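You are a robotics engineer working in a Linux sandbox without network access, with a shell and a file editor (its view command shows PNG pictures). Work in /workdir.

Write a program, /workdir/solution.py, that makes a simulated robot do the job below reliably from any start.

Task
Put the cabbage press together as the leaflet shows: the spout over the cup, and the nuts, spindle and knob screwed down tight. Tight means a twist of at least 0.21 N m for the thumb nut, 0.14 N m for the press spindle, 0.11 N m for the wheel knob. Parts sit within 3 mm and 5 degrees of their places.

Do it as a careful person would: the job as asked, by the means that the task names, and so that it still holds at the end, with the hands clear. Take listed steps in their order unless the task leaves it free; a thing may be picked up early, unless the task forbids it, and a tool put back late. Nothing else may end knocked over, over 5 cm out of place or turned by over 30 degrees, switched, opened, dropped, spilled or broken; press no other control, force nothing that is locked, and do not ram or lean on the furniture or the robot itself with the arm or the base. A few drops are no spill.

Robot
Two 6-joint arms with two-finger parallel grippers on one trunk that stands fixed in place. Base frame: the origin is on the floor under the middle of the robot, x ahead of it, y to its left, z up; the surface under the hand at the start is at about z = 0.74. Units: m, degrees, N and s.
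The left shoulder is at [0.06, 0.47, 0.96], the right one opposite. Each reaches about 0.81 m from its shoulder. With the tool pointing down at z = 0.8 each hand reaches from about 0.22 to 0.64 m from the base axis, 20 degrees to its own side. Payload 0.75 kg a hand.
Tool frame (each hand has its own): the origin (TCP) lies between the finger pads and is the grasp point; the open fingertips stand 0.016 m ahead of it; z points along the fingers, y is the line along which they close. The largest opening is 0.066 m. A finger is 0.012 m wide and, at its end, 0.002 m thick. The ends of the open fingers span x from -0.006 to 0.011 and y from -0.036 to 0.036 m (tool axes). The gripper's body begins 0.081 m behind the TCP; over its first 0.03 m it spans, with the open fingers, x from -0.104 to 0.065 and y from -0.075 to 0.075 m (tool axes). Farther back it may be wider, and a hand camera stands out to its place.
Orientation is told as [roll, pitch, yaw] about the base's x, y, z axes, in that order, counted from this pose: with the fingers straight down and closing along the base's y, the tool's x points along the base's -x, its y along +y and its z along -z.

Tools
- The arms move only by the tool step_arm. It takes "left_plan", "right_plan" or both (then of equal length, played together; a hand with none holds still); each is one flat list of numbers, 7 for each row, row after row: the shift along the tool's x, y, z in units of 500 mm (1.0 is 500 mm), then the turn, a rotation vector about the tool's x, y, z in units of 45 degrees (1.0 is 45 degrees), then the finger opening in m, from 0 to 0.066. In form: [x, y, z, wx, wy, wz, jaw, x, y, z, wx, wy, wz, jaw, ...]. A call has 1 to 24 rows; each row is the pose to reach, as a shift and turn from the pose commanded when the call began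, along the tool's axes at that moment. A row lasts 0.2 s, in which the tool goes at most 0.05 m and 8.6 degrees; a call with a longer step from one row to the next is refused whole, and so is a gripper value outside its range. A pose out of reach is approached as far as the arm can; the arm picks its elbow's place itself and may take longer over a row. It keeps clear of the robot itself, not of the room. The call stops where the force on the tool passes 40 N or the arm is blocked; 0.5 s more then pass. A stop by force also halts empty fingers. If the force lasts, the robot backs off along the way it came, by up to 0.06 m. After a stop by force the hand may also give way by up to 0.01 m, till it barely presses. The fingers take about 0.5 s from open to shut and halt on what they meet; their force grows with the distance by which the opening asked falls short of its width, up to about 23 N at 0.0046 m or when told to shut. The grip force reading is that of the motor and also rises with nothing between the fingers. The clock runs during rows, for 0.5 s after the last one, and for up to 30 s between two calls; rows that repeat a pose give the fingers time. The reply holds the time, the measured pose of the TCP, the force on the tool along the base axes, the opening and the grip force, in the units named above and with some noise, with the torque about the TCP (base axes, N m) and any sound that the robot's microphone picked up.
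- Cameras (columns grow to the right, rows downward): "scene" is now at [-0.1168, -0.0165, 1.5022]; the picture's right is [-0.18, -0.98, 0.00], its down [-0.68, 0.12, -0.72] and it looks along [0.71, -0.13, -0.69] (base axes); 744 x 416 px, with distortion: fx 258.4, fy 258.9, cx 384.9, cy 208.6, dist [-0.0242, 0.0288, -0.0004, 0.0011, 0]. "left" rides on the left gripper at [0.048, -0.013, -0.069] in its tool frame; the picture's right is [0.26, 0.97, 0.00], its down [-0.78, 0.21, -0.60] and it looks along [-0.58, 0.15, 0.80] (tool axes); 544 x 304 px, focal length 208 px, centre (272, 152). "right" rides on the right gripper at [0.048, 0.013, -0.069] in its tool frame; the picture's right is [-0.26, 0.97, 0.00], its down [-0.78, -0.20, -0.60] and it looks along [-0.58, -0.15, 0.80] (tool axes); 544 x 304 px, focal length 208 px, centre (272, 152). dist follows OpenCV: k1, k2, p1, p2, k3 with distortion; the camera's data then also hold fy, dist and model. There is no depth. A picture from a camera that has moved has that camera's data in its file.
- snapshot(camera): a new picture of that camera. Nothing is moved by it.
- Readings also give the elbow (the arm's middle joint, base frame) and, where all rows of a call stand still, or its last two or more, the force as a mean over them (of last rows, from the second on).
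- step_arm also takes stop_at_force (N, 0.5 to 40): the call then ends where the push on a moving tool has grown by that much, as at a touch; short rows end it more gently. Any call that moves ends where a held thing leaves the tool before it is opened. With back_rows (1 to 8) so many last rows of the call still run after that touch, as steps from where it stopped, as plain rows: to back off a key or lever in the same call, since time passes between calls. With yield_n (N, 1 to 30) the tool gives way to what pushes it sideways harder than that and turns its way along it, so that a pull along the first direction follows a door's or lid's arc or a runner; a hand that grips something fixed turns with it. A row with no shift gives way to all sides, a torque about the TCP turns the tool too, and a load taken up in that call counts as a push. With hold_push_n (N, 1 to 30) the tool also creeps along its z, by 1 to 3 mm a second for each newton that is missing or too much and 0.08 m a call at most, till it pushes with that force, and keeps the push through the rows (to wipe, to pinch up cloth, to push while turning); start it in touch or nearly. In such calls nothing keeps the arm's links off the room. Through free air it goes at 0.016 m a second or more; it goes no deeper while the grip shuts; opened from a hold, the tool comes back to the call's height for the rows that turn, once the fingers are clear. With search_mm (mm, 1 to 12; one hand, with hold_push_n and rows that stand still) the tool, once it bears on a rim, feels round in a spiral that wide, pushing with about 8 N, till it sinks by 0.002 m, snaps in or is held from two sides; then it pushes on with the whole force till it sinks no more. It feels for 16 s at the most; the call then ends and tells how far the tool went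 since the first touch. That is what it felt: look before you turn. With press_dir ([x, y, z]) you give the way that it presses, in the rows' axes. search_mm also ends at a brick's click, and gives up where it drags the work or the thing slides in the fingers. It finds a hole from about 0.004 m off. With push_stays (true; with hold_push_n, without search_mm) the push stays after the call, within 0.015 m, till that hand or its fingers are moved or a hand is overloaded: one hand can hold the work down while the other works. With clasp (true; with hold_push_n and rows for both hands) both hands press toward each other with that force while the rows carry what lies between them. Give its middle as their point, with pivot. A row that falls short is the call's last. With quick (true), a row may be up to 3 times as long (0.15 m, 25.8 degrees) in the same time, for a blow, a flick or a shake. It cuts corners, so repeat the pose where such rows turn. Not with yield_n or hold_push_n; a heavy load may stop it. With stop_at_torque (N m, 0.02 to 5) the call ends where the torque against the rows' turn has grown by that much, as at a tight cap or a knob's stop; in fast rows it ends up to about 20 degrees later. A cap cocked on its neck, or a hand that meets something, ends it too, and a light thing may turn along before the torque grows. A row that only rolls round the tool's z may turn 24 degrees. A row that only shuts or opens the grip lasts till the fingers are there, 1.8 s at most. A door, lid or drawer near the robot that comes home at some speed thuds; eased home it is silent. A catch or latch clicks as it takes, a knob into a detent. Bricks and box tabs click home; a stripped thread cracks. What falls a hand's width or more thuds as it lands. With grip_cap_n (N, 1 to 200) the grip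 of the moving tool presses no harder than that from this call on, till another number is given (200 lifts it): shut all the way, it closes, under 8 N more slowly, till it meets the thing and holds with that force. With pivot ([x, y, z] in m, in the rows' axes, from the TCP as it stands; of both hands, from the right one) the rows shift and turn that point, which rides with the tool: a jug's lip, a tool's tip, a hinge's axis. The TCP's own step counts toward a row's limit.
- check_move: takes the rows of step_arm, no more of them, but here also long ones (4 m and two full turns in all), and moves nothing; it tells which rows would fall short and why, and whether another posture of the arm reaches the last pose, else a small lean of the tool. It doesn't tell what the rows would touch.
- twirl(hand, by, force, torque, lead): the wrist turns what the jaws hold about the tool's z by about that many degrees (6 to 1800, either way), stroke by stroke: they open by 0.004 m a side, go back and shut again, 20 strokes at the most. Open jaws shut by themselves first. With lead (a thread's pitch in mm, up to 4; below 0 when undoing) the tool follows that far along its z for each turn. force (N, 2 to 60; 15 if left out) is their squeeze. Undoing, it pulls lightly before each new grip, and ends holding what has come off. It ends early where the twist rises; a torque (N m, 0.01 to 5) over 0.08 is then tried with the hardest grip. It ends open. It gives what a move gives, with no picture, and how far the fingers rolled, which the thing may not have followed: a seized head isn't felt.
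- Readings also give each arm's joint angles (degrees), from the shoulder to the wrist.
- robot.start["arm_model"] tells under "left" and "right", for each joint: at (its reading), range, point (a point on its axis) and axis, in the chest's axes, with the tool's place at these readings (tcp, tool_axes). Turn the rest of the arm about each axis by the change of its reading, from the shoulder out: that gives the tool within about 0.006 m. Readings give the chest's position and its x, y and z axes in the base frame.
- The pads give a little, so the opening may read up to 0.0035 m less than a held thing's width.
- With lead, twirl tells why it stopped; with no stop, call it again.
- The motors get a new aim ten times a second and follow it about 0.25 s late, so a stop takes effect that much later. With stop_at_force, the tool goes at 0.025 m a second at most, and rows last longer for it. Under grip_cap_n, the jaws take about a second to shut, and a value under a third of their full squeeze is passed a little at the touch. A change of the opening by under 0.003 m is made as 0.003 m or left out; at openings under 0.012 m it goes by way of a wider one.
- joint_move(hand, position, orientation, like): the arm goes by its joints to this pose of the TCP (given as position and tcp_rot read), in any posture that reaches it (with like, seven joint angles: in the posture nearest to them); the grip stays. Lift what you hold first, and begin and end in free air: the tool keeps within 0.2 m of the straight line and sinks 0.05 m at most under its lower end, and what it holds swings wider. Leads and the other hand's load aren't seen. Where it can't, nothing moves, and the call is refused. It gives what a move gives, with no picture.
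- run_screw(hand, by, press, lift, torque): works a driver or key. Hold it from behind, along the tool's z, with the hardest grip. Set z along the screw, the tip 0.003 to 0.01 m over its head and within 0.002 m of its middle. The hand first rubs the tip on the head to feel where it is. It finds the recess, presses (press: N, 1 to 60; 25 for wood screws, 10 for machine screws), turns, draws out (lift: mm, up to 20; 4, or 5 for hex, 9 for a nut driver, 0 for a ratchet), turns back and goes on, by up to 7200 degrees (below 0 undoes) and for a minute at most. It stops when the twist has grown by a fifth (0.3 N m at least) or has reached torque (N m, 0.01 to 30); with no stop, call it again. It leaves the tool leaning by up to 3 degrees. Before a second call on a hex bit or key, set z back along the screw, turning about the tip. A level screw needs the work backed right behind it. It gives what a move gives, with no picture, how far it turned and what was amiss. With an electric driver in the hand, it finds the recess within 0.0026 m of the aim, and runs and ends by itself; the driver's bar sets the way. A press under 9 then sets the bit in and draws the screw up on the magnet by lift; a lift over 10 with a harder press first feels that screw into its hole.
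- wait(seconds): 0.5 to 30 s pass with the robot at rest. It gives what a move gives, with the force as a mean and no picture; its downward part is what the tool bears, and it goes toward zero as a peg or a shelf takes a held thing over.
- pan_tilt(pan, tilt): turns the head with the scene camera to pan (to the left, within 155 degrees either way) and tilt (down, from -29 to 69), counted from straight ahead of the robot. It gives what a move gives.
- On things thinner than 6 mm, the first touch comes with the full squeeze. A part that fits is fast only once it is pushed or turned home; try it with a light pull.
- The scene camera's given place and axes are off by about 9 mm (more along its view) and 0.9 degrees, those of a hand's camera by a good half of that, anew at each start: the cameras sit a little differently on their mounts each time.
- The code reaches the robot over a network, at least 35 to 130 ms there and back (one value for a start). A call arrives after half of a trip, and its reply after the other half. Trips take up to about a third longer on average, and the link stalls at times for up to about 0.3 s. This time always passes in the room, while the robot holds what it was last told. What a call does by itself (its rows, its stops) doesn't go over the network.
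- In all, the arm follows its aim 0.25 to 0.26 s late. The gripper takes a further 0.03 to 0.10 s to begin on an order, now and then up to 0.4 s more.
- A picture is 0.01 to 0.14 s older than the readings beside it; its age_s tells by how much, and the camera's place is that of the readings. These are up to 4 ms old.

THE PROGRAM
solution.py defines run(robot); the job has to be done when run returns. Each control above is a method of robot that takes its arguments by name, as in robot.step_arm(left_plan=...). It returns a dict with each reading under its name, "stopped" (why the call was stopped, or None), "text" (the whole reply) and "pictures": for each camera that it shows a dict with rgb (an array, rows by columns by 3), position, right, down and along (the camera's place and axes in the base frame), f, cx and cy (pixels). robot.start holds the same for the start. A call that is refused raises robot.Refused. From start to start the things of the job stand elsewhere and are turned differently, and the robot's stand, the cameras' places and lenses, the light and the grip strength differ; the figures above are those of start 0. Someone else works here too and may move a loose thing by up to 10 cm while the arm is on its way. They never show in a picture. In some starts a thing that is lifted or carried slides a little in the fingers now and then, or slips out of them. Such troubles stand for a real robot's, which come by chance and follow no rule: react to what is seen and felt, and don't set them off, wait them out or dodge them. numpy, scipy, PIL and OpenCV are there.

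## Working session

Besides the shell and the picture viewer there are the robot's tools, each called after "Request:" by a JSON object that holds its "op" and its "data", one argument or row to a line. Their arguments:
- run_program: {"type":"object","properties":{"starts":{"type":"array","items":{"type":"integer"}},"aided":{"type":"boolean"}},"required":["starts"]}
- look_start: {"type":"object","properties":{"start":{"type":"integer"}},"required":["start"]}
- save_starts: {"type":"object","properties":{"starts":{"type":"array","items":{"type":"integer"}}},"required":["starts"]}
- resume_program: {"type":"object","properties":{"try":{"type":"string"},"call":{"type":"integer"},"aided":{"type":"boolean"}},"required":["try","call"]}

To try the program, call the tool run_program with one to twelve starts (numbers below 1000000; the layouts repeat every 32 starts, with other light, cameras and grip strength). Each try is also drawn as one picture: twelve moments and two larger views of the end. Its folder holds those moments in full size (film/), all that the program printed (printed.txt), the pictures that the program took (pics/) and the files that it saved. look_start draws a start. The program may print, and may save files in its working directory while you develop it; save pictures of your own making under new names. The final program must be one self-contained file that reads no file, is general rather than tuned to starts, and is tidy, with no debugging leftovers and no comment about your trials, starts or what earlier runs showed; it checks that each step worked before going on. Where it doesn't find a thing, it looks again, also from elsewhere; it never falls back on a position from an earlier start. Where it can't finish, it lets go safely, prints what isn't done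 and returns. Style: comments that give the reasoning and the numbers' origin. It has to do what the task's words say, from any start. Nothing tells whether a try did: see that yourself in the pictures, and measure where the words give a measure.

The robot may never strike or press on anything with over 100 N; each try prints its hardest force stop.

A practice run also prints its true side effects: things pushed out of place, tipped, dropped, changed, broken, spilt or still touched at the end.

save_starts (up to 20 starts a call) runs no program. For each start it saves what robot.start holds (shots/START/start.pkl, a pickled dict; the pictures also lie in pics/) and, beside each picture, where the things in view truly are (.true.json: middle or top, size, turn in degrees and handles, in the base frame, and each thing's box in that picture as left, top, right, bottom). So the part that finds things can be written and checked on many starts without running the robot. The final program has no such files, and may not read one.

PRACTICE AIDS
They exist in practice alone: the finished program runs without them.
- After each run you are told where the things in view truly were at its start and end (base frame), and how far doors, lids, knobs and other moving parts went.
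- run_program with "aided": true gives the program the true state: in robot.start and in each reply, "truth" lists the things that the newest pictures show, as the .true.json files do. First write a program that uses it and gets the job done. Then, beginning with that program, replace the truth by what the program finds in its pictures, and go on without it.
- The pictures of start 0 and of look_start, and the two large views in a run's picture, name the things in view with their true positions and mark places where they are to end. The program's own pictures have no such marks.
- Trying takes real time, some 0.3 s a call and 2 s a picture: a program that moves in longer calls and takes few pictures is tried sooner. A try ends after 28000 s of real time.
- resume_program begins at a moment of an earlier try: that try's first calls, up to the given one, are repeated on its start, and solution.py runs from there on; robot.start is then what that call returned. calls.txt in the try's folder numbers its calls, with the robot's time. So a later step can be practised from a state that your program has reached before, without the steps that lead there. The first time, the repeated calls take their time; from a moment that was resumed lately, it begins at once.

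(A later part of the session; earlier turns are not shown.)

```bash
cd /workdir; cat src/a_geometry.py src/b_chain.py src/c_pictures.py src/d_shapes.py src/e_world.py
```

```text
from collections import namedtuple

import cv2
import numpy as np
from scipy.ndimage import map_coordinates
from scipy.spatial import cKDTree
from scipy.spatial.transform import Rotation

# ----------------------------------------------------------------------------
# Geometry. Lengths are in m, a pose is a 4 x 4 matrix in the robot's base frame.
# ----------------------------------------------------------------------------

MM = 0.001
DEG = np.pi / 180
EX, EY, EZ = np.eye(3)
TABLE = 0.74                             # height of the work surface, from the task


def unit(v):
    return v / (np.linalg.norm(v, axis=-1, keepdims=True) + 1e-12)


def size(v):
    return float(np.linalg.norm(v))


def wrap(angle):
    return (angle + np.pi) % (2 * np.pi) - np.pi


def turn(vector):
    """The rotation matrix of a rotation vector."""
    return cv2.Rodrigues(np.asarray(vector, float))[0]


def turn_of(matrix):
    return Rotation.from_matrix(matrix[:3, :3]).as_rotvec()


def pose(place=(0, 0, 0), axes=np.eye(3)):
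    T = np.zeros(np.broadcast_shapes(np.shape(place)[:-1], np.shape(axes)[:-2]) + (4, 4))
    T[..., :3, :3], T[..., :3, 3], T[..., 3, 3] = axes, place, 1
    return T


def inverse(T):
    return pose(-T[:3, :3].T @ T[:3, 3], T[:3, :3].T)


def carry(T, points):
    return np.asarray(points) @ T[:3, :3].T + T[:3, 3]


def nudged(T, step):
    """T shifted by step[:3] and turned by step[3:] about its own origin, in outer axes."""
    return pose(T[:3, 3] + step[:3], turn(step[3:]) @ T[:3, :3])


def shifted(T, shift):
    return pose(T[..., :3, 3] + shift, T[..., :3, :3])


def step_between(A, B):
    """The step for which nudged(A, step) is B."""
    return np.r_[B[:3, 3] - A[:3, 3], turn_of(B[:3, :3] @ A[:3, :3].T)]


def passed_on(A, B):
    """The matrix that turns a nudge of pose A into that of pose B, which is fixed to it."""
    M = np.eye(6)
    M[:3, 3:] = np.cross(np.eye(3), B[:3, 3] - A[:3, 3]).T
    return M


def both(R):
    """The matrix that turns both halves of a nudge into other axes."""
    return np.kron(np.eye(2), R)


def doubt(shift, tilt):
    """The covariance of a nudge, from its deviations in mm and degrees."""
    return np.diag(np.r_[np.ones(3) * shift * MM, np.ones(3) * tilt * DEG] ** 2)


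def standing(x, y, yaw=0.0, z=TABLE):
    return pose((x, y, z), turn(yaw * EZ))


def yaw_of(T):
    return np.arctan2(T[1, 0], T[0, 0])


def lean_of(T):
    return np.arccos(np.clip(T[2, 2], -1, 1))


def slab(start, way, low, high):
    """The stretch of each ray that lies between two parallel planes."""
    way = np.where(np.abs(way) < 1e-9, 1e-9, way)
    a, b = (low - start) / way, (high - start) / way
    return np.minimum(a, b), np.maximum(a, b)


class Round:
    """A cylinder, cone or tube about its z axis; the measures are given in mm.

    edges names the outlines that show well in pictures: t top rim, b bottom rim,
    i and j top and bottom rim of the bore, s the two flanks.
    """

    def __init__(self, stuff, radius, z0, z1, edges='tbs', bore=0, top=None, at=(0, 0), axes=np.eye(3)):
        self.stuff, self.edges = stuff, edges
        self.r0, self.r1, self.bore = radius * MM, (top or radius) * MM, bore * MM
        self.z0, self.z1 = z0 * MM, z1 * MM
        self.frame = pose(np.r_[at, 0, 0][:3] * MM, axes)

    def outline(self, eye, spacing):
        """Points on the edges and flanks as seen from eye, each with its tangent."""
        rims = dict(t=(self.r1, self.z1), b=(self.r0, self.z0), i=(self.bore, self.z1), j=(self.bore, self.z0))
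        for kind in self.edges:
            if kind in rims:
                r, z = rims[kind]
                a = np.linspace(0, 2 * np.pi, int(np.clip(2 * np.pi * r / spacing, 12, 90)), endpoint=False)
                yield np.c_[r * np.cos(a), r * np.sin(a), z + 0 * a], np.c_[-np.sin(a), np.cos(a), 0 * a]
                continue
            slope = (self.r1 - self.r0) / (self.z1 - self.z0)
            ratio = (self.r0 + slope * (eye[2] - self.z0)) / (size(eye[:2]) + 1e-9)
            if abs(ratio) < 1:
                n = int(np.clip((self.z1 - self.z0) / spacing, 3, 40))
                z = self.z0 + (np.arange(n) + 0.5) / n * (self.z1 - self.z0)
                for a in np.arctan2(eye[1], eye[0]) + np.array([1, -1]) * np.arccos(ratio):
                    out = np.array([np.cos(a), np.sin(a), 0])
                    yield (np.outer(self.r0 + slope * (z - self.z0), out) + np.outer(z, EZ),
                           np.tile(unit(slope * out + EZ), (n, 1)))

    def cast(self, eye, rays):
        """How far each ray goes till it meets the solid, and the number of the face met."""
        def within(r, slope):
            r_eye, r_way = r + slope * (eye[2] - self.z0), slope * rays[:, 2]
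            a = np.maximum(rays[:, 0] ** 2 + rays[:, 1] ** 2 - r_way ** 2, 1e-9)
            b = rays[:, :2] @ eye[:2] - r_eye * r_way
            d = b * b - a * (eye[:2] @ eye[:2] - r_eye ** 2)
            root = np.sqrt(np.abs(d))
            return np.where(d > 0, (-b - root) / a, np.inf), np.where(d > 0, (-b + root) / a, -np.inf)

        near, far = slab(eye[2], rays[:, 2], self.z0, self.z1)
        enter, leave = within(self.r0, (self.r1 - self.r0) / (self.z1 - self.z0))
        face, near, far = (enter > near).astype(int), np.maximum(near, enter), np.minimum(far, leave)
        if self.bore:
            enter, leave = within(self.bore, 0)
            hollow = (near > enter) & (near < leave)
            face, near = np.where(hollow, 2, face), np.where(hollow, leave, near)
        return np.where((near < far) & (near > 0), near, np.inf), face

    def distance(self, points):
        r = np.hypot(points[..., 0], points[..., 1])
        across = np.maximum(r - max(self.r0, self.r1), self.bore - r if self.bore else -1)
        along = np.maximum(self.z0 - points[..., 2], points[..., 2] - self.z1)
        return np.hypot(np.maximum(across, 0), np.maximum(along, 0)) + np.minimum(np.maximum(across, along), 0)


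class Block:
    """A box, given in mm; edges as for Round, with s for the upright ones."""

    def __init__(self, stuff, xs, ys, zs, edges='tbs', axes=np.eye(3)):
        self.stuff, self.edges, self.frame = stuff, edges, pose(axes=axes)
        self.low, self.high = np.array([xs, ys, zs]).T * MM

    def outline(self, eye, spacing):
        (x0, y0, z0), (x1, y1, z1) = self.low, self.high
        ring = [(x0, y0), (x1, y0), (x1, y1), (x0, y1)]
        for a, b in zip(ring, ring[1:] + ring[:1]):
            lines = dict(t=((*a, z1), (*b, z1)), b=((*a, z0), (*b, z0)), s=((*a, z0), (*a, z1)))
            for p, q in (np.array(lines[kind]) for kind in self.edges):
                n = int(np.clip(size(q - p) / spacing, 2, 40))
                yield p + np.outer((np.arange(n) + 1) / (n + 1), q - p), np.tile(unit(q - p), (n, 1))

    def cast(self, eye, rays):
        near, far = slab(eye, rays, self.low, self.high)
        face, near, far = near.argmax(1), near.max(1), far.min(1)
        return np.where((near < far) & (near > 0), near, np.inf), face

    def distance(self, points):
        out = np.maximum(self.low - points, points - self.high)
        return np.linalg.norm(np.maximum(out, 0), axis=-1) + np.minimum(out.max(-1), 0)


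class Wedge:
    """The solid between two level rectangles, each given as (x0, x1, y0, y1, z) in mm."""

    def __init__(self, stuff, foot, tip, edges=True):
        self.stuff, self.frame = stuff, np.eye(4)
        foot, tip = (np.array([(x0, y0, z), (x1, y0, z), (x1, y1, z), (x0, y1, z)]) * MM
                     for x0, x1, y0, y1, z in (foot, tip))
        self.lines = [*zip(foot, tip), *zip(tip, np.roll(tip, 1, 0))] if edges else []
        self.normals = np.vstack([unit(np.cross(np.roll(foot, -1, 0) - foot, tip - foot)), -EZ, EZ])
        self.levels = (self.normals * np.vstack([foot, foot[0], tip[0]])).sum(1)
        self.corners = foot, tip

    def outline(self, eye, spacing):
        for p, q in self.lines:
            n = int(np.clip(size(q - p) / spacing, 1, 25))
            yield p + np.outer((np.arange(n) + 1) / (n + 1), q - p), np.tile(unit(q - p), (n, 1))

    def cast(self, eye, rays):
        closing = rays @ self.normals.T
        way = (self.levels - self.normals @ eye) / np.where(np.abs(closing) < 1e-9, 1e-9, closing)
        enter, far = np.where(closing < 0, way, -np.inf), np.where(closing >= 0, way, np.inf).min(1)
        near = enter.max(1)
        return np.where((near < far) & (near > 0), near, np.inf), enter.argmax(1)

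    def distance(self, points):
        return (points @ self.normals.T - self.levels).max(-1)
from rec import S, note, note_call, note_picture, note_fit, note_aim, checkpoint, truth_of  #dev
from a_geometry import *

# ----------------------------------------------------------------------------
# The arms' kinematics, as robot.start["arm_model"] gives them. Joints, in radians:
# waist, shoulder, elbow, forearm roll, wrist pitch, wrist roll. All functions take
# one posture or an array of them.
# ----------------------------------------------------------------------------

HANDS = ('left', 'right')
OTHER = dict(left='right', right='left')
SHOULDER = dict(left=np.array([0.06, 0.47, 0.96]), right=np.array([0.06, -0.47, 0.96]))
UPPER_ARM, FOREARM, HAND = np.array([0.0595, 0, 0.3]), 0.3, 0.1997
REACH = size(UPPER_ARM) + FOREARM                                  # shoulder to wrist, stretched
# Inside the joints' ranges by more than their offsets; the wrist stays bent one way, so it never flips.
JOINT_LOW = np.array([-120, -60, 0, -85, 17, -166]) * DEG
JOINT_HIGH = np.array([120, 67, 150, 85, 120, 166]) * DEG
FINGERS_DOWN = np.diag([-1.0, 1.0, -1.0])


def about(axis, angles):
    """Rotation matrices about the x, y or z axis (0, 1, 2)."""
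    c, s = np.cos(angles), np.sin(angles)
    i, j = (axis + 1) % 3, (axis + 2) % 3
    R = np.zeros(np.shape(angles) + (3, 3))
    R[..., axis, axis], R[..., i, i], R[..., j, j], R[..., j, i], R[..., i, j] = 1, c, c, s, -s
    return R


def aimed(heading, tilt, roll=0.0):
    """Tool axes with the fingers tilted from straight down toward a heading."""
    return about(2, heading) @ about(1, -np.asarray(tilt)) @ FINGERS_DOWN @ about(2, roll)


def heading_to(hand, point):
    way = point - SHOULDER[hand]
    return np.arctan2(way[..., 1], way[..., 0])


def range_to(hand, point):
    return np.linalg.norm(point[..., :2] - SHOULDER[hand][:2], axis=-1)


def links(hand, q):
    """The poses of upper arm, forearm, rolled forearm, wrist and tool."""
    waist = about(2, q[..., 0])
    upper, fore = waist @ about(1, q[..., 1]), waist @ about(1, q[..., 1] + q[..., 2])
    rolled = fore @ about(2, q[..., 3])
    bent = rolled @ about(1, q[..., 4])
    elbow = SHOULDER[hand] + upper @ UPPER_ARM
    wrist = elbow + FOREARM * fore[..., 2]
    return (pose(SHOULDER[hand], upper), pose(elbow, fore), pose(wrist, rolled), pose(wrist, bent),
            pose(wrist + HAND * bent[..., 2], bent @ about(2, q[..., 5])))


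def tool_at(hand, q):
    return links(hand, q)[-1]


def joints_for(hand, T):
    """The joints for a tool pose, and the reach that is left over (below 0: out of reach or range)."""
    wrist = T[..., :3, 3] - HAND * T[..., :3, 2] - SHOULDER[hand]
    far, upper, crook = np.linalg.norm(wrist, axis=-1), size(UPPER_ARM), np.arctan2(*UPPER_ARM[::2])
    bend = np.arccos(np.clip((far ** 2 - upper ** 2 - FOREARM ** 2) / (2 * upper * FOREARM), -1, 1))
    waist = np.arctan2(wrist[..., 1], wrist[..., 0])
    rise = (np.arctan2(np.hypot(wrist[..., 0], wrist[..., 1]), wrist[..., 2])
            - np.arctan2(FOREARM * np.sin(bend), upper + FOREARM * np.cos(bend)))
    M = np.swapaxes(about(2, waist) @ about(1, rise + bend), -1, -2) @ T[..., :3, :3]
    q = np.stack([waist, rise - crook, bend + crook, np.arctan2(M[..., 1, 2], M[..., 0, 2]),
                  np.arccos(np.clip(M[..., 2, 2], -1, 1)), np.arctan2(M[..., 2, 1], -M[..., 2, 0])], -1)
    inside = np.minimum(q - JOINT_LOW, JOINT_HIGH - q).min(-1)
    return q, np.where(inside > 0, REACH - far, np.minimum(inside, REACH - far))


def jacobian(hand, q):
    """The tool's nudge for a small turn of each joint."""
    upper, fore, rolled, bent, tool = links(hand, q)
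    axes = np.array([EZ, upper[:3, 1], fore[:3, 1], fore[:3, 2], rolled[:3, 1], bent[:3, 2]])
    levers = tool[:3, 3] - np.array([T[:3, 3] for T in (upper, upper, fore, fore, bent, bent)])
    return np.vstack([np.cross(axes, levers).T, axes.T])


def read_pose(reading, hand):
    axes = Rotation.from_euler('xyz', reading[hand + '_tcp_rot'], degrees=True).as_matrix() @ FINGERS_DOWN
    return pose(reading[hand + '_position'], axes)
from a_geometry import *

# ----------------------------------------------------------------------------
# Pictures: finding the edges that a part's model foretells.
# ----------------------------------------------------------------------------

# Tint of each stuff as (red - green, yellow - blue) over brightness, with the table as grey.
TINT = dict(green=(-0.12, 0.05), red=(0.30, 0.15), brass=(0.09, 0.30), wood=(0.08, 0.14))
# Which of two grey stuffs is the brighter, where that does not depend on reflections.
SHADE = dict(black=-1, finger=-1, hole=-1, table=0, green=0, red=0, brass=0, wood=0)


def tint_of(rgb):
    r, g, b = np.moveaxis(rgb, -1, 0)
    return np.stack([r - g, (r + g) / 2 - b], -1) / (r + g + b + 0.1)[..., None]


class Picture:
    """One camera picture with its lens model."""

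    def __init__(self, shot, balance=(1, 1, 1)):
        self.rgb = (shot['rgb'] * np.asarray(balance) / 255).astype(np.float32)
        self.focal = np.array([shot['f'], shot.get('fy', shot['f'])])
        self.centre = np.array([shot['cx'], shot['cy']]) - 0.5      # pixel centres are whole numbers
        self.dist = np.array(shot.get('dist', np.zeros(5)), float)
        self.extent = np.array(self.rgb.shape[1::-1])
        u, _, v = np.linalg.svd(np.array([shot['right'], shot['down'], shot['along']]).T)
        self.told = pose(shot['position'], u @ v)
        self.maps = {}

    def pixels(self, points):
        """Where points, given in the camera's axes, show."""
        xy = np.clip(points[..., :2] / np.maximum(points[..., 2:], 1e-3), -3, 3)
        if self.dist.any():
            k1, k2, p1, p2, k3 = self.dist
            x, y = xy[..., :1], xy[..., 1:]
            rr = x * x + y * y
            xy = xy * (1 + rr * (k1 + rr * (k2 + rr * k3))) + np.concatenate(
                [2 * p1 * x * y + p2 * (rr + 2 * x * x), p1 * (rr + 2 * y * y) + 2 * p2 * x * y], -1)
        return xy * self.focal + self.centre

    def rays(self, pixels):
        """Unit rays through pixels, in the camera's axes."""
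        xy = (pixels - self.centre) / self.focal
        for _ in range(6 if self.dist.any() else 0):
            xy = xy + 0.8 * (pixels - self.pixels(np.c_[xy, np.ones(len(xy))])) / self.focal
        return unit(np.c_[xy, np.ones(len(xy))])

    def inside(self, pixels, border=3):
        return np.all((pixels > border) & (pixels < self.extent - 1 - border), -1)
< truncated lines 349-440 >
...self.agreement(across[..., :2], across[..., 2]) @ weight / weight.sum()

    def measure(self, spread):
        """For each edge point, where the picture's edge lies along the normal (px) and how surely."""
        n = int(np.ceil(2.5 * spread + 2.5)) * 2
        offsets = np.arange(-n, n + 1) / 2
        line = self.at + offsets[:, None, None] * self.normal
        aside = self.normal[:, ::-1] * [1, -1]
        colour = sum(self.picture.sample(line + k * aside) for k in (-1, 0, 1)) / 3
        steep = np.linalg.norm(colour[4:-2] - colour[2:-4], axis=-1)
        before, after = colour[:-6], colour[6:]
        sure = self.agreement(tint_of(after) - tint_of(before),
                              np.log((after.mean(-1) + 0.06) / (before.mean(-1) + 0.06)))
        sure = (sure * np.tanh(steep / 0.04))[1:-1] * (steep[1:-1] >= steep[:-2]) * (steep[1:-1] > steep[2:])
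        bend = np.minimum(steep[:-2] - 2 * steep[1:-1] + steep[2:], -1e-6)
        place = offsets[4:-4, None] + np.clip((steep[:-2] - steep[2:]) / bend / 4, -0.5, 0.5)
        best = (sure * np.exp(-0.5 * (place / spread) ** 2)).argmax(0), np.arange(len(self))
        return place[best], sure[best]

    def motion(self, camera, origin):
        """How the pixels move (edges x 2 x 6) as the solids are nudged about origin."""
        to_camera = inverse(camera)
        flow = np.stack([self.picture.pixels(carry(to_camera, self.points + 1e-5 * e)) - self.at
                         for e in np.eye(3)], -1) / 1e-5
        return np.concatenate([flow, np.cross((self.points - origin)[:, None], flow)], -1)


def sweep(edges, motion, covariance, random):
    """The likeliest nudge of the solids, by ever narrower clouds of trials drawn from covariance."""
    values, vectors = np.linalg.eigh(covariance)
    root = vectors * np.sqrt(np.maximum(values, 0))
    flow = motion @ root
    mean, cloud = np.zeros(6), np.eye(6) * 1.3
    for count in (2500, 800, 600, 400, 400):
        width = np.sqrt(((flow @ cloud) ** 2).sum((1, 2)).mean())
        blur = 4 if width > 14 else 2 if width > 4 else 1
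        trials = mean + np.r_[np.zeros((1, 6)), random.normal(size=(count, 6))] @ cloud.T
        score = edges.support(edges.at + np.einsum('eij,tj->tei', flow, trials), blur)
        elite = trials[np.argsort(0.004 * (trials ** 2).sum(1) - score)[:max(count // 80, 10)]]
        mean = elite[0]
        cloud = np.linalg.cholesky(0.5 * np.cov(elite.T) + 0.08 * cloud @ cloud.T)
    return root @ mean
from b_chain import *
from c_pictures import *

# ----------------------------------------------------------------------------
# Shapes, in mm, as measured in close-up pictures. A part's origin is the middle of its
# foot, with z up as it sits in the press.
# ----------------------------------------------------------------------------

ROD_Y, RING_X = 85, -78                  # from the pedestal's axis, with x away from the robot
ALONG_X = about(1, np.pi / 2)
SHAPES = dict(
    base=[Block('green', (-111.5, 59.3), (-104.4, 104.4), (3, 12.4)),
          Round('green', 45.3, 12.4, 45.6, top=40),
          Round('steel', 27.3, 12.4, 17.9, 'ti', bore=24.1, at=(RING_X, 0)),
          *[Round('steel', 3.6, 12.4, 152, 's', at=(0, y)) for y in (-ROD_Y, ROD_Y)],
          *[Round('steel', 3.3, 152, 167, 'ts', at=(0, y)) for y in (-ROD_Y, ROD_Y)]],
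    cup=[Round('white', 22.5, 1, 26, 'tis', bore=20.1, top=23.7), Round('white', 20.1, 0, 3, '')],
    pan=[Round('steel', 60, 3, 30, 'tis', bore=57.4), Round('steel', 57.4, 0, 8, ''),
         Round('steel', 42.4, 8, 13.3, 't'), Round('steel', 4, 60, 79, 'ts', at=(0, 0, 8), axes=ALONG_X)],
    basket=[Round('wood', 48.3, 1, 62, 'tijs', bore=43.6)],
    plunger=[Round('wood', 42.1, 1, 8.7), Round('steel', 10.3, 8.7, 65, 'ts')],
    sleeve=[Round('steel', 9.9, 0, 121, 'tbis', bore=4.6)],
    beam=[Block('green', (-103, 103), (-15.9, 15.9), (0.5, 16)),
          *[Round('hole', r, 15.9, 16.05, 't', at=(x, 0)) for x, r in ((-ROD_Y, 3.9), (0, 6.3), (ROD_Y, 3.9))]],
    nut=[Round('brass', 14.6, 4.9, 15, 'tbsi', bore=4.5), Round('brass', 9, 0, 4.9, '')],
    spindle=[Round('steel', 6.6, 0.5, 40, 'bs'), Round('brass', 13.6, 40, 55), Round('steel', 3.4, 55, 81.5, 'ts')],
    wheel=[Round('red', 45.8, 2.6, 10.1, 'tbijs', bore=37.8), Round('red', 11.9, 0, 14, 'ti', bore=4.2),
           *[Round('red', 3.2, 12, 38, 's', at=(0, 0, 6.5), axes=about(2, a * DEG) @ ALONG_X) for a in (0, 120, 240)]],
    knob=[Round('black', 12.6, 0.5, 17.9), Round('black', 12.6, 17.9, 23, 'ts', top=7.9)],
    board=[Block('wood', (-84.7, 84.7), (-29.6, 29.6), (0, 11.3)), Round('wood', 14, 11.3, 36, 'ti', bore=7.1, at=(55, 0))],
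    leaflet=[Wedge('paper', (0, 193, -210, 210, 0), (96, 97, -210, 210, 265))])


BY_WALL = ('pan', 'basket', 'wheel')       # too wide for the fingers, so held by the wall or rim


def kind_of(name):
    return name.split()[0]


def finger(side):
    """One finger of the shut gripper: its tapered end, whose edges show well, and its root."""
    def level(x0, x1, inner, outer, z):
        return (x0, x1, *sorted((side * inner, side * outer)), z)
    return [Wedge('finger', level(-15.4, 16.6, 3.8, 19.9, -25), level(-1.35, 8.95, 0, 0.1, 15.5)),
            Wedge('finger', level(-27, 35, 6, 25, -58), level(-16, 19, 3.8, 21, -25), edges=False),
            Wedge('finger', level(-22, 28, 6, 26, -81), level(-27, 35, 6, 25, -58), edges=False)]


FINGERS = {side: finger(side) for side in (1, -1)}
RAIL = Block('black', (-25, 25), (-75, 75), (-102, -81), '')
MOTOR = Block('black', (-28, 28), (-32, 32), (-165, -102), '')
CAMERA = Block('black', (25, 65), (-28, 28), (-98, -66), '')
BRACKET = Block('black', (-104, -25), (-24, 24), (-150, -81), '')
WRIST, LOWER_ARM, UPPER = Round('black', 38, -30, 60, ''), Round('black', 38, -300, 0, ''), Round('black', 45, 0, 300, '')
PLATFORM = Block('black', (-300, 175), (-700, 700), (500, 835), '')      # what the arms stand on


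def finger_balls():
    """Balls that fill the +y finger, with its pad; a row is x, y, z and radius."""
    zs = (-75, -58, -40, -25, -14, -5, 2, 7, 11, 14.5)
    low, high = np.interp(zs, (-58, -25, 0, 16), (-27, -16, -7, -6)), np.interp(zs, (-58, -25, 16), (35, 19, 9.5))
    inner, outer = np.interp(zs, (-58, -25, -5), (6, 3.8, 0)), np.interp(zs, (-58, -25, 16), (26, 20.5, 2))
    return np.array([(x, (a + b) / 2, z, (b - a) / 2) for z, x0, x1, a, b in zip(zs, low, high, inner, outer)
                     for x in np.linspace(x0 + (b - a) / 2, x1 - (b - a) / 2, 4)]) * MM


def block_balls(block, radius):
    grid = [np.linspace(a + 0.7 * radius, b - 0.7 * radius, max(round((b - a) / (1.5 * radius)), 1))
            for a, b in zip(block.low, block.high)]
    return np.array([(x, y, z, radius) for x in grid[0] for y in grid[1] for z in grid[2]])


def skin_balls(kind, pitch=11 * MM):
    """Balls that cover a part's surface."""
    grid = np.stack(np.meshgrid(*[np.arange(-20, 26) * pitch] * 3), -1).reshape(-1, 3)
    off = np.min([solid.distance(carry(inverse(solid.frame), grid)) for solid in SHAPES[kind]], 0)
    near = np.abs(off) < 0.5 * pitch
    return np.c_[grid[near], np.maximum(1 * MM - off[near], 0)]


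FINGER_BALLS = finger_balls()
BODY_BALLS = np.vstack([block_balls(RAIL, 17 * MM), block_balls(MOTOR, 24 * MM),
                        block_balls(CAMERA, 16 * MM), block_balls(BRACKET, 19 * MM)])
SKIN = {kind: skin_balls(kind) for kind in SHAPES}
# The middle and radius of a ball round each part.
MIDDLE = {kind: (balls[:, :3].min(0) + balls[:, :3].max(0)) / 2 for kind, balls in SKIN.items()}
BOUND = {kind: np.linalg.norm(balls[:, :3] - MIDDLE[kind], axis=1).max() + 8 * MM for kind, balls in SKIN.items()}
from d_shapes import *

# ----------------------------------------------------------------------------
# What is known: one Kalman filter over the arms' errors, the cameras' mounts and the parts.
# ----------------------------------------------------------------------------

# The tool lies some mm and some degrees off its reading; nearly all of that is a fixed
# offset of each joint. The rest, the slop, changes over about a hand's breadth of travel.
SLOP, SLOP_TRAVEL = doubt(0.6, 0.2), 0.15
MODEL_ERROR = doubt(0.15, 0.25)          # no picture places a part better than its shape is known


class World:
    """A tree of frames. Each has a pose in its parent's frame and six rows of the covariance."""

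    def __init__(self, start):
        self.poses, self.parents, self.rows, self.cov = {}, {}, {}, np.zeros((0, 0))
        self.joints, self.offsets, self.slop, self.opening = {}, {}, {}, {}
        self.random = np.random.default_rng(0)
        for hand in HANDS:
            tool = read_pose(start, hand)
            self.joints[hand], self.offsets[hand], self.slop[hand] = joints_for(hand, tool)[0], np.zeros(6), np.zeros(6)
            back = np.linalg.inv(jacobian(hand, np.array([0, 20, 70, 0, 90, 0]) * DEG))
            self.reserve(hand + ' offsets', back @ doubt(4, 3) @ back.T + np.eye(6) * (0.4 * DEG) ** 2)
            self.reserve(hand, SLOP)
            self.add(hand + ' camera', inverse(tool) @ Picture(start['pictures'][hand]).told, doubt(4.5, 0.5), hand)
        self.update(start)

    def reserve(self, name, cov):
        if name not in self.rows:
            self.rows[name] = slice(len(self.cov), len(self.cov) + 6)
            self.cov = np.pad(self.cov, (0, 6))
        rows = self.rows[name]
        self.cov[rows], self.cov[:, rows] = 0, 0
        self.cov[rows, rows] = cov

    def add(self, name, T, cov, parent=None):
        self.reserve(name, cov)
        self.poses[name], self.parents[name] = T, parent

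    def update(self, reading):
        """Follow the arms' readings."""
        for hand in HANDS:
            tool, rows = read_pose(reading, hand), self.rows[hand]
            step = step_between(tool_at(hand, self.joints[hand]), tool)
            kept = np.exp(-(size(step[:3]) + 0.1 * size(step[3:])) / SLOP_TRAVEL)
            self.slop[hand] *= kept
            self.cov[rows] *= kept
            self.cov[:, rows] *= kept
            self.cov[rows, rows] += (1 - kept ** 2) * SLOP
            self.joints[hand], self.opening[hand] = joints_for(hand, tool)[0], reading[hand + '_gripper_width']

    def posture(self, hand):
        return self.joints[hand] + self.offsets[hand]

    def at(self, name):
        """The best guess of a frame's true pose."""
        if name in HANDS:
            return nudged(tool_at(name, self.posture(name)), self.slop[name])
        return np.eye(4) if name is None else self.at(self.parents[name]) @ self.poses[name]

    def leverage(self, name):
        """How a frame is nudged by each of the filter's unknowns."""
        J = np.zeros((6, len(self.cov)))
        if name in HANDS:
            J[:, self.rows[name + ' offsets']], J[:, self.rows[name]] = jacobian(name, self.posture(name)), np.eye(6)
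        elif name is not None:
            above = self.at(self.parents[name])
            J = passed_on(above, self.at(name)) @ self.leverage(self.parents[name])
            J[:, self.rows[name]] += both(above[:3, :3])
        return J

    def relative(self, name, other):
        """The same, as seen from another frame."""
        return self.leverage(name) - passed_on(self.at(other), self.at(name)) @ self.leverage(other)

    def spread(self, name, other=None):
        J = self.relative(name, other)
        return J @ self.cov @ J.T

    def attach(self, name, parent):
        """From now on the part rides with that parent."""
        change = np.eye(len(self.cov))
        change[self.rows[name]] = both(self.at(parent)[:3, :3].T) @ self.relative(name, parent)
        self.cov = change @ self.cov @ change.T
        self.poses[name], self.parents[name] = inverse(self.at(parent)) @ self.at(name), parent

    def loosen(self, name, cov, step=np.zeros(6)):
        """The part has moved by about that step; both are in the base frame's axes."""
        inner = both(self.at(self.parents[name])[:3, :3].T)
        self.cov[self.rows[name], self.rows[name]] += inner @ cov @ inner.T
        self.poses[name] = nudged(self.poses[name], inner @ step)

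    def absorb(self, J, weight, pull):
        """Take in a measurement of J @ unknowns, given by its weight matrix and weighted value."""
        gain = self.cov @ J.T @ np.linalg.inv(np.eye(len(J)) + weight @ J @ self.cov @ J.T)
        change = gain @ pull
        self.cov -= gain @ weight @ J @ self.cov
        self.cov = (self.cov + self.cov.T) / 2
        for hand in HANDS:
            self.offsets[hand] += change[self.rows[hand + ' offsets']]
            self.slop[hand] += change[self.rows[hand]]
        for name, T in self.poses.items():
            self.poses[name] = nudged(T, change[self.rows[name]])

    def assume(self, name, other, T, ways, deviations):
        """Contact tells that the part lies at pose T, seen from other, along the given nudges."""
        ways, weight = np.atleast_2d(ways), np.diag(np.asarray(deviations, float) ** -2)
        self.absorb(ways @ self.relative(name, other), weight, weight @ ways @ step_between(self.at(name), T))

    def play(self, name, shift, tilt):
        """The covariance of a held part's slide in the fingers; the deviations are in the tool's axes."""
        pads = self.at(self.parents[name]) @ pose(0.008 * EZ)
        M = passed_on(pads, self.at(name)) @ both(pads[:3, :3])
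        return M @ doubt(np.array(shift), np.array(tilt)) @ M.T

    def leeway(self, name):
        """How far a part may have got unnoticed."""
        if self.parents[name] in HANDS:
            return self.play(name, (3, 0.5, 3), (6 if kind_of(name) in BY_WALL else 0.5, 5, 3 if kind_of(name) in BY_WALL else 0.5))
        return doubt(np.array([5, 5, 0.3]), np.array([0.2, 0.2, 4]))

    def parts(self):
        return [name for name in self.poses if kind_of(name) in SHAPES]

    def held(self, hand):
        return next((name for name in self.parts() if self.parents[name] == hand), None)

    def solids(self, name, T=None):
        """(solid, pose) pairs of a part, or of a hand's fingers."""
        T = self.at(name) if T is None else T
        if name in HANDS:
            return [(solid, T @ pose(side * EY * self.opening[name] / 2)) for side in FINGERS for solid in FINGERS[side]]
        return [(solid, T @ solid.frame) for solid in SHAPES[kind_of(name)]]

    def scenery(self, eye, name):
        """All else that may hide a thing or lie behind it."""
        pairs = [pair for other in [*self.parts(), *HANDS] if other != name for pair in self.solids(other)]
        for hand in HANDS:
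            if self.parents[eye] != hand:
                upper, _, rolled, bent, tool = links(hand, self.posture(hand))
                pairs += [(UPPER, upper @ pose(axes=about(1, np.arctan2(*UPPER_ARM[::2])))), (LOWER_ARM, rolled),
                          (WRIST, bent), *[(block, tool) for block in (RAIL, MOTOR, CAMERA, BRACKET)]]
        return pairs + [(PLATFORM, np.eye(4))]
```

```bash
cd /workdir; sed -n 48,145p src/c_pictures.py; cat src/f_sight.py src/i_eyes.py src/g_room.py
```

```text
    def inside(self, pixels, border=3):
        return np.all((pixels > border) & (pixels < self.extent - 1 - border), -1)

    def sample(self, pixels, image=None):
        image = self.rgb if image is None else image
        return np.stack([map_coordinates(image[..., k], [pixels[..., 1], pixels[..., 0]], order=1, mode='nearest')
                         for k in range(image.shape[2])], -1)

    def slopes(self, blur):
        """Gradients along x and y of the two tints and of log brightness, at one scale."""
        if blur not in self.maps:
            soft = cv2.GaussianBlur(self.rgb, (0, 0), 0.7)
            layers = cv2.GaussianBlur(np.dstack([tint_of(soft), np.log(soft.mean(2) + 0.06)]), (0, 0), blur)
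            gain = 2.5 * np.hypot(blur, 1.0)                       # a step of 1 then peaks at about 1
            self.maps[blur] = np.concatenate([np.gradient(layers, axis=a) for a in (1, 0)], -1) * gain
        return self.maps[blur]


def first_hits(solids, eye, rays):
    """For each ray the distance to the nearest of the (solid, pose) pairs, its index and face."""
    depth, which, face = np.full(len(rays), np.inf), np.full(len(rays), -1), np.zeros(len(rays), int)
    for k, (solid, T) in enumerate(solids):
        d, f = solid.cast(carry(inverse(T), eye), rays @ T[:3, :3])
        nearer = d < depth
        depth[nearer], which[nearer], face[nearer] = d[nearer], k, f[nearer]
    return depth, which, face


class Edges:
    """The visible edge points of some solids, and what should lie on their two sides."""

    def __init__(self, picture, camera, own, others=(), spacing=5.0):
        self.picture, eye, to_camera = picture, camera[:3, 3], inverse(camera)
        points, tangents, lines, owners = [np.zeros((0, 3))], [np.zeros((0, 3))], [], []
        for k, (solid, T) in enumerate(own):
            step = spacing * max(size(T[:3, 3] - eye), 0.06) / picture.focal[0]
            for p, t in solid.outline(carry(inverse(T), eye), step):
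                lines += [len(points)] * len(p)
                owners += [k] * len(p)
                points.append(carry(T, p))
                tangents.append(t @ T[:3, :3].T)
        points, tangents = np.vstack(points), np.vstack(tangents)
        local = carry(to_camera, points)
        at = picture.pixels(local)
        along = picture.pixels(carry(to_camera, points + 1e-4 * tangents)) - at
        # Lines seen nearly end-on are thinned out, so that the points lie evenly in the picture.
        gone = np.cumsum(np.minimum(np.linalg.norm(np.diff(at, axis=0, prepend=at[:1]), axis=1), spacing)) // (0.8 * spacing)
        keep = (local[:, 2] > 0.015) & picture.inside(at) & (np.diff(gone, prepend=-1) > 0)
        points, at, normal = points[keep], at[keep], unit(along[keep])[:, ::-1] * [1, -1]
        lines, owners = np.array(lines, int)[keep], np.array(owners, int)[keep]

        # An edge shows if nothing hides it and the rays just beside it meet different faces.
        solids, reach = [*own, *others], np.linalg.norm(points - eye, axis=1)
        rays = picture.rays(np.vstack([at, at - normal, at + normal, at - 3 * normal, at + 3 * normal]))
        depth, which, face = (a.reshape(5, -1) for a in first_hits(solids, eye, rays @ camera[:3, :3].T))
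        flank = np.array([k < len(own) and isinstance(s, Round) for k, (s, _) in enumerate(solids)] + [False])
        grazing = (which[1] != which[2]) & flank[which[0]] & (which[0] == owners) & (face[0] == 1)
        seen = depth[0] > reach - np.where(grazing, 4 * MM, 1.5 * MM)
        seen &= (which[1] != which[2]) | (face[1] != face[2])
        seen &= (which[1] == owners) | (which[2] == owners)
        seen &= np.all((which < len(own)) | (depth > reach - 3 * MM), 0)
        stuffs = np.array([s.stuff for s, _ in solids] + ['table'], object)[which[1:3]]
        bored = np.array([0 < getattr(s, 'bore', 0) < 7 * MM for s, _ in solids] + [False])
        stuffs[bored[which[1:3]] & (face[1:3] == 2)] = 'hole'
        self.points, self.at, self.normal = points[seen], at[seen], normal[seen]
        self.lines, self.owners = lines[seen], owners[seen]
        sides = list(zip(*stuffs[:, seen]))
        self.tint = np.array([np.subtract(TINT.get(b, (0, 0)), TINT.get(a, (0, 0))) * ('hole' not in (a, b))
                              for a, b in sides]).reshape(-1, 2)
        self.shade = np.array([SHADE[b] - SHADE[a] if a in SHADE and b in SHADE else 0 for a, b in sides])
        self.tinted = np.linalg.norm(self.tint, axis=1) > 0.05
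        # Bare steel mirrors what is round it, so its upright faces often show no edge.
        mirror = (stuffs == 'steel') & (face[1:3] > 0)
        self.clear = np.where(mirror.any(0), 0.5, 1.0)[seen]

    def __len__(self):
        return len(self.points)

    def agreement(self, tint, shade):
        """From 0 to 1: how well steps in tint and log brightness suit each edge. Last axis: the edges."""
        by_tint = np.tanh(np.maximum((tint * unit(self.tint)).sum(-1), 0) / 0.06)
        by_shade = np.tanh(np.where(self.shade == 0, np.abs(shade), np.maximum(shade * self.shade, 0)) / 0.25)
        return np.where(self.tinted, by_tint, np.maximum(by_shade, 0.7 * np.tanh(
            np.linalg.norm(tint, axis=-1) / 0.1) * (self.shade == 0)))

    def support(self, pixels, blur):
        """Mean agreement of the edges for many trial places at once (trials x edges x 2)."""
        u = np.clip(np.rint(pixels).astype(int), 0, self.picture.extent - 1)
        g = self.picture.slopes(blur)[u[..., 1], u[..., 0]]
        across = g[..., :3] * self.normal[:, :1] + g[..., 3:] * self.normal[:, 1:]
        along = g[..., :3] * self.normal[:, 1:] - g[..., 3:] * self.normal[:, :1]
        across = np.sign(across) * np.maximum(np.abs(across) - np.abs(along), 0)
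        weight = np.where(self.tinted, 1.0, 0.6)
        return self.agreement(across[..., :2], across[..., 2]) @ weight / weight.sum()

    def measure(self, spread):
        """For each edge point, where the picture's edge lies along the normal (px) and how surely."""
from e_world import *

# ----------------------------------------------------------------------------
# Fitting a known part to a picture.
# ----------------------------------------------------------------------------


class Fit:
    """A part's shape fitted to one picture, starting from where the filter expects it."""

    def __init__(self, world, eye, picture, name, extra=np.zeros((6, 6))):
        self.world, self.eye, self.picture, self.name = world, eye, picture, name
        self.camera, self.expected = world.at(eye), world.at(name)
        self.prior = world.spread(name, eye) + MODEL_ERROR + extra
        self.others = world.scenery(eye, name)
        self.step, self.quality, self.count = np.zeros(6), 0.0, 0

    def edges(self, spacing):
        T = nudged(self.expected, self.step)
        edges = Edges(self.picture, self.camera, self.world.solids(self.name, T), self.others, spacing)
        return edges, edges.motion(self.camera, T[:3, 3])

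    def run(self):
        prior = self.prior
        for _ in range(3):
            edges, motion = self.edges(6)
            if len(edges) < 10:
                return self
            across = np.einsum('ei,eij->ej', edges.normal, motion)
            blur = np.sqrt(np.mean(np.einsum('ei,ij,ej->e', across, prior, across)))
            if blur < 1.6:
                break
            self.step += sweep(edges, motion, prior, self.world.random)
            prior = prior * min(0.1, (3 / blur) ** 2)
        for spreads in ((2.5, 2.0), (1.5, 1.2, 1.0)):
            edges, motion = self.edges(3)
            if len(edges) < 15:
                return self
            across, built = np.einsum('ei,eij->ej', edges.normal, motion), self.step.copy()
            base = edges.at
            for spread in spreads:
                edges.at = base + motion @ (self.step - built)
                off, sure = edges.measure(spread)
                weight = sure / (1 + (off / (0.6 * spread)) ** 2) ** 2
                self.weight = across.T @ (across * weight[:, None]) / 0.8 ** 2
                self.pull = across.T @ (weight * off) / 0.8 ** 2 + self.weight @ self.step
                self.step = self.prior @ np.linalg.solve(np.eye(6) + self.weight @ self.prior, self.pull)
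        self.shown = edges, off, weight
        self.quality, self.count = float((sure * np.exp(-off ** 2 / 2)).sum() / edges.clear.sum()), len(edges)
        self.surprise = float(self.step @ np.linalg.solve(self.prior, self.step))
        return self

    def absorb(self):
        damp = np.linalg.inv(np.eye(6) + self.weight @ MODEL_ERROR)
        self.world.absorb(self.world.relative(self.name, self.eye), damp @ self.weight, damp @ self.pull)
from h_arms import *

# ----------------------------------------------------------------------------
# Looking.
# ----------------------------------------------------------------------------

# A fit counts from this share of matched edges on. Bare steel mirrors its surroundings and shows fewer.
GOOD_FIT = dict()


def white_balance(rgb):
    """Gains that make the table grey; it is the commonest bright colour."""
    colours = rgb[::2, ::2].reshape(-1, 3) / 255
    light = colours.mean(1)
    bright = colours[(light > np.percentile(light, 55)) & (light < 0.96)]
    off = np.linalg.norm(tint_of(bright) - np.median(tint_of(bright), 0), axis=1)
    table = np.median(bright[off <= np.median(off)], 0)
    return table.mean() / table


class Eyes:
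    def __init__(self, arms):
        self.arms, self.world, self.balance = arms, arms.world, {}

    def picture(self, camera):
        reply = self.arms.robot.snapshot(camera=camera)
        shot = reply['pictures'][camera]
        note_picture(self.world, camera, reply)  #dev
        if camera not in self.balance:
            self.balance[camera] = white_balance(shot['rgb'])
        return Picture(shot, self.balance[camera])

    def fit(self, camera, picture, name):
        """Fit one thing to a picture. True if it is there, False if not, None if it is out of sight.

        A part may have slid in the fingers or been pushed, so a poor fit is tried again with more leeway.
        """
        world, good = self.world, GOOD_FIT.get(kind_of(name), 0.36)
        fit, leeway = Fit(world, camera + ' camera', picture, name).run(), None
        if name not in HANDS and world.parents[name] != 'base' and fit.quality < good + 0.15:
            wide = Fit(world, camera + ' camera', picture, name, world.leeway(name)).run()
            if wide.quality > max(fit.quality + 0.08, good) and wide.count > 0.7 * fit.count:
                note_fit(fit, False)  #dev
                fit, leeway = wide, world.leeway(name)
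        found = fit.quality > good if fit.count else None
        note_fit(fit, found)  #dev
        if found:
            if leeway is not None:
                world.loosen(name, leeway)
            fit.absorb()
        return found

    def look(self, camera, *names):
        """Take a picture and fit the named things; returns those that were found."""
        picture = self.picture(camera)
        return [name for name in names if self.fit(camera, picture, name)]

    def look_at_press(self, camera, *names):
        """The same for the press as far as it stands, and the named things."""
        built = [name for name in self.world.parts() if self.world.parents[name] == 'base' and name not in names]
        return self.look(camera, 'base', *built[::-1], *names)

    def sees(self, hand, T, point):
        """Whether nothing but the thing at the point itself lies on the line of sight from that tool pose."""
        eye = (T @ self.world.poses[hand + ' camera'])[:3, 3]
        balls = np.c_[np.linspace(eye, point + 0.045 * unit(eye - point), 25), np.zeros(25)]
        other = arm_cloud(OTHER[hand], self.world.posture(OTHER[hand]), self.world.opening[OTHER[hand]])
        return Room(self.world, hand, other=other, floor=False).gaps(balls) > 2 * MM

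    def face(self, hand, point, far, slant, heading=None):
        """Bring a hand's camera to where it sees a point. False if there is no such place."""
        room = Room(self.world, hand, other=self.arms.cloud(OTHER[hand]))
        for T in viewpoints(self.world, hand, point, far, slant, heading)[:400]:
            if room.around(T, self.arms.jaw[hand], self.arms.load(hand)) > 0.025 and self.sees(hand, T, point):
                self.arms.travel(hand, T)
                return True
        return False
from f_sight import *

# ----------------------------------------------------------------------------
# Room to move: the arms and what they carry are clouds of balls, the rest are solids.
# ----------------------------------------------------------------------------


def moved(T, balls):
    """Balls carried by one pose or by many."""
    centres = balls[:, :3] @ np.swapaxes(T[..., :3, :3], -1, -2) + T[..., None, :3, 3]
    return np.concatenate([centres, np.broadcast_to(balls[:, 3:], centres.shape[:-1] + (1,))], -1)


def finger_cloud(opening):
    one = FINGER_BALLS + [0, opening / 2, 0, 0]
    return np.vstack([one, one * [1, -1, 1, 1]])


def arm_cloud(hand, q, opening, load=None):
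    """The balls of an arm in one posture or many; load is more balls, in the tool's frame."""
    _, _, rolled, bent, tool = links(hand, q)
    forearm = np.array([(0, 0, -z, 0.045) for z in np.arange(0, 0.31, 0.05)])
    in_tool = [finger_cloud(opening), BODY_BALLS] + ([] if load is None else [load])
    return np.concatenate([moved(tool, np.vstack(in_tool)), moved(rolled, forearm),
                           moved(bent, np.array([(0, 0, 0.04, 0.042)]))], -2)


def standing_parts(world, *but):
    return {name: world.at(name) for name in world.parts() if world.parents[name] not in HANDS and name not in but}


class Room:
    """The things that one arm has to keep clear of: parts by name and pose, the other arm's balls, and the table."""

    GUARD = 0.014                        # the robot refuses to come this near to its own body
    FAR = 0.04                           # gaps wider than this are all the same

    def __init__(self, world, hand=None, parts=None, other=None, floor=True):
        self.parts = standing_parts(world) if parts is None else parts
        self.hand, self.other, self.floor = hand, other, floor

    def gaps(self, balls):
        """The free space round each cloud of balls (... x balls x 4)."""
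        flat = balls.reshape(-1, 4)
        points, gap = flat[:, :3], np.full(len(flat), self.FAR)
        if self.floor:
            gap = np.minimum(gap, np.minimum(points[:, 2] - TABLE, PLATFORM.distance(points) - self.GUARD) - flat[:, 3])
        for name, T in self.parts.items():
            kind = kind_of(name)
            near = np.flatnonzero(np.linalg.norm(points - carry(T, MIDDLE[kind]), axis=1) < BOUND[kind] + flat[:, 3] + self.FAR)
            if len(near):
                local = carry(inverse(T), points[near])
                off = np.min([solid.distance(carry(inverse(solid.frame), local)) for solid in SHAPES[kind]], 0)
                gap[near] = np.minimum(gap[near], off - flat[near, 3])
        if self.other is not None:
            apart = cKDTree(self.other[:, :3]).query(points, 6, distance_upper_bound=0.14)
            radii = np.r_[self.other[:, 3], 0][apart[1]]
            gap = np.minimum(gap, (apart[0] - radii).min(1) - flat[:, 3])
        return gap.reshape(balls.shape[:-1]).min(-1)

    def around(self, T, opening, load=None):
        """The least free space round the arm at some tool poses."""
        return float(np.min(self.gaps(arm_cloud(self.hand, joints_for(self.hand, T)[0], opening, load))))
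```

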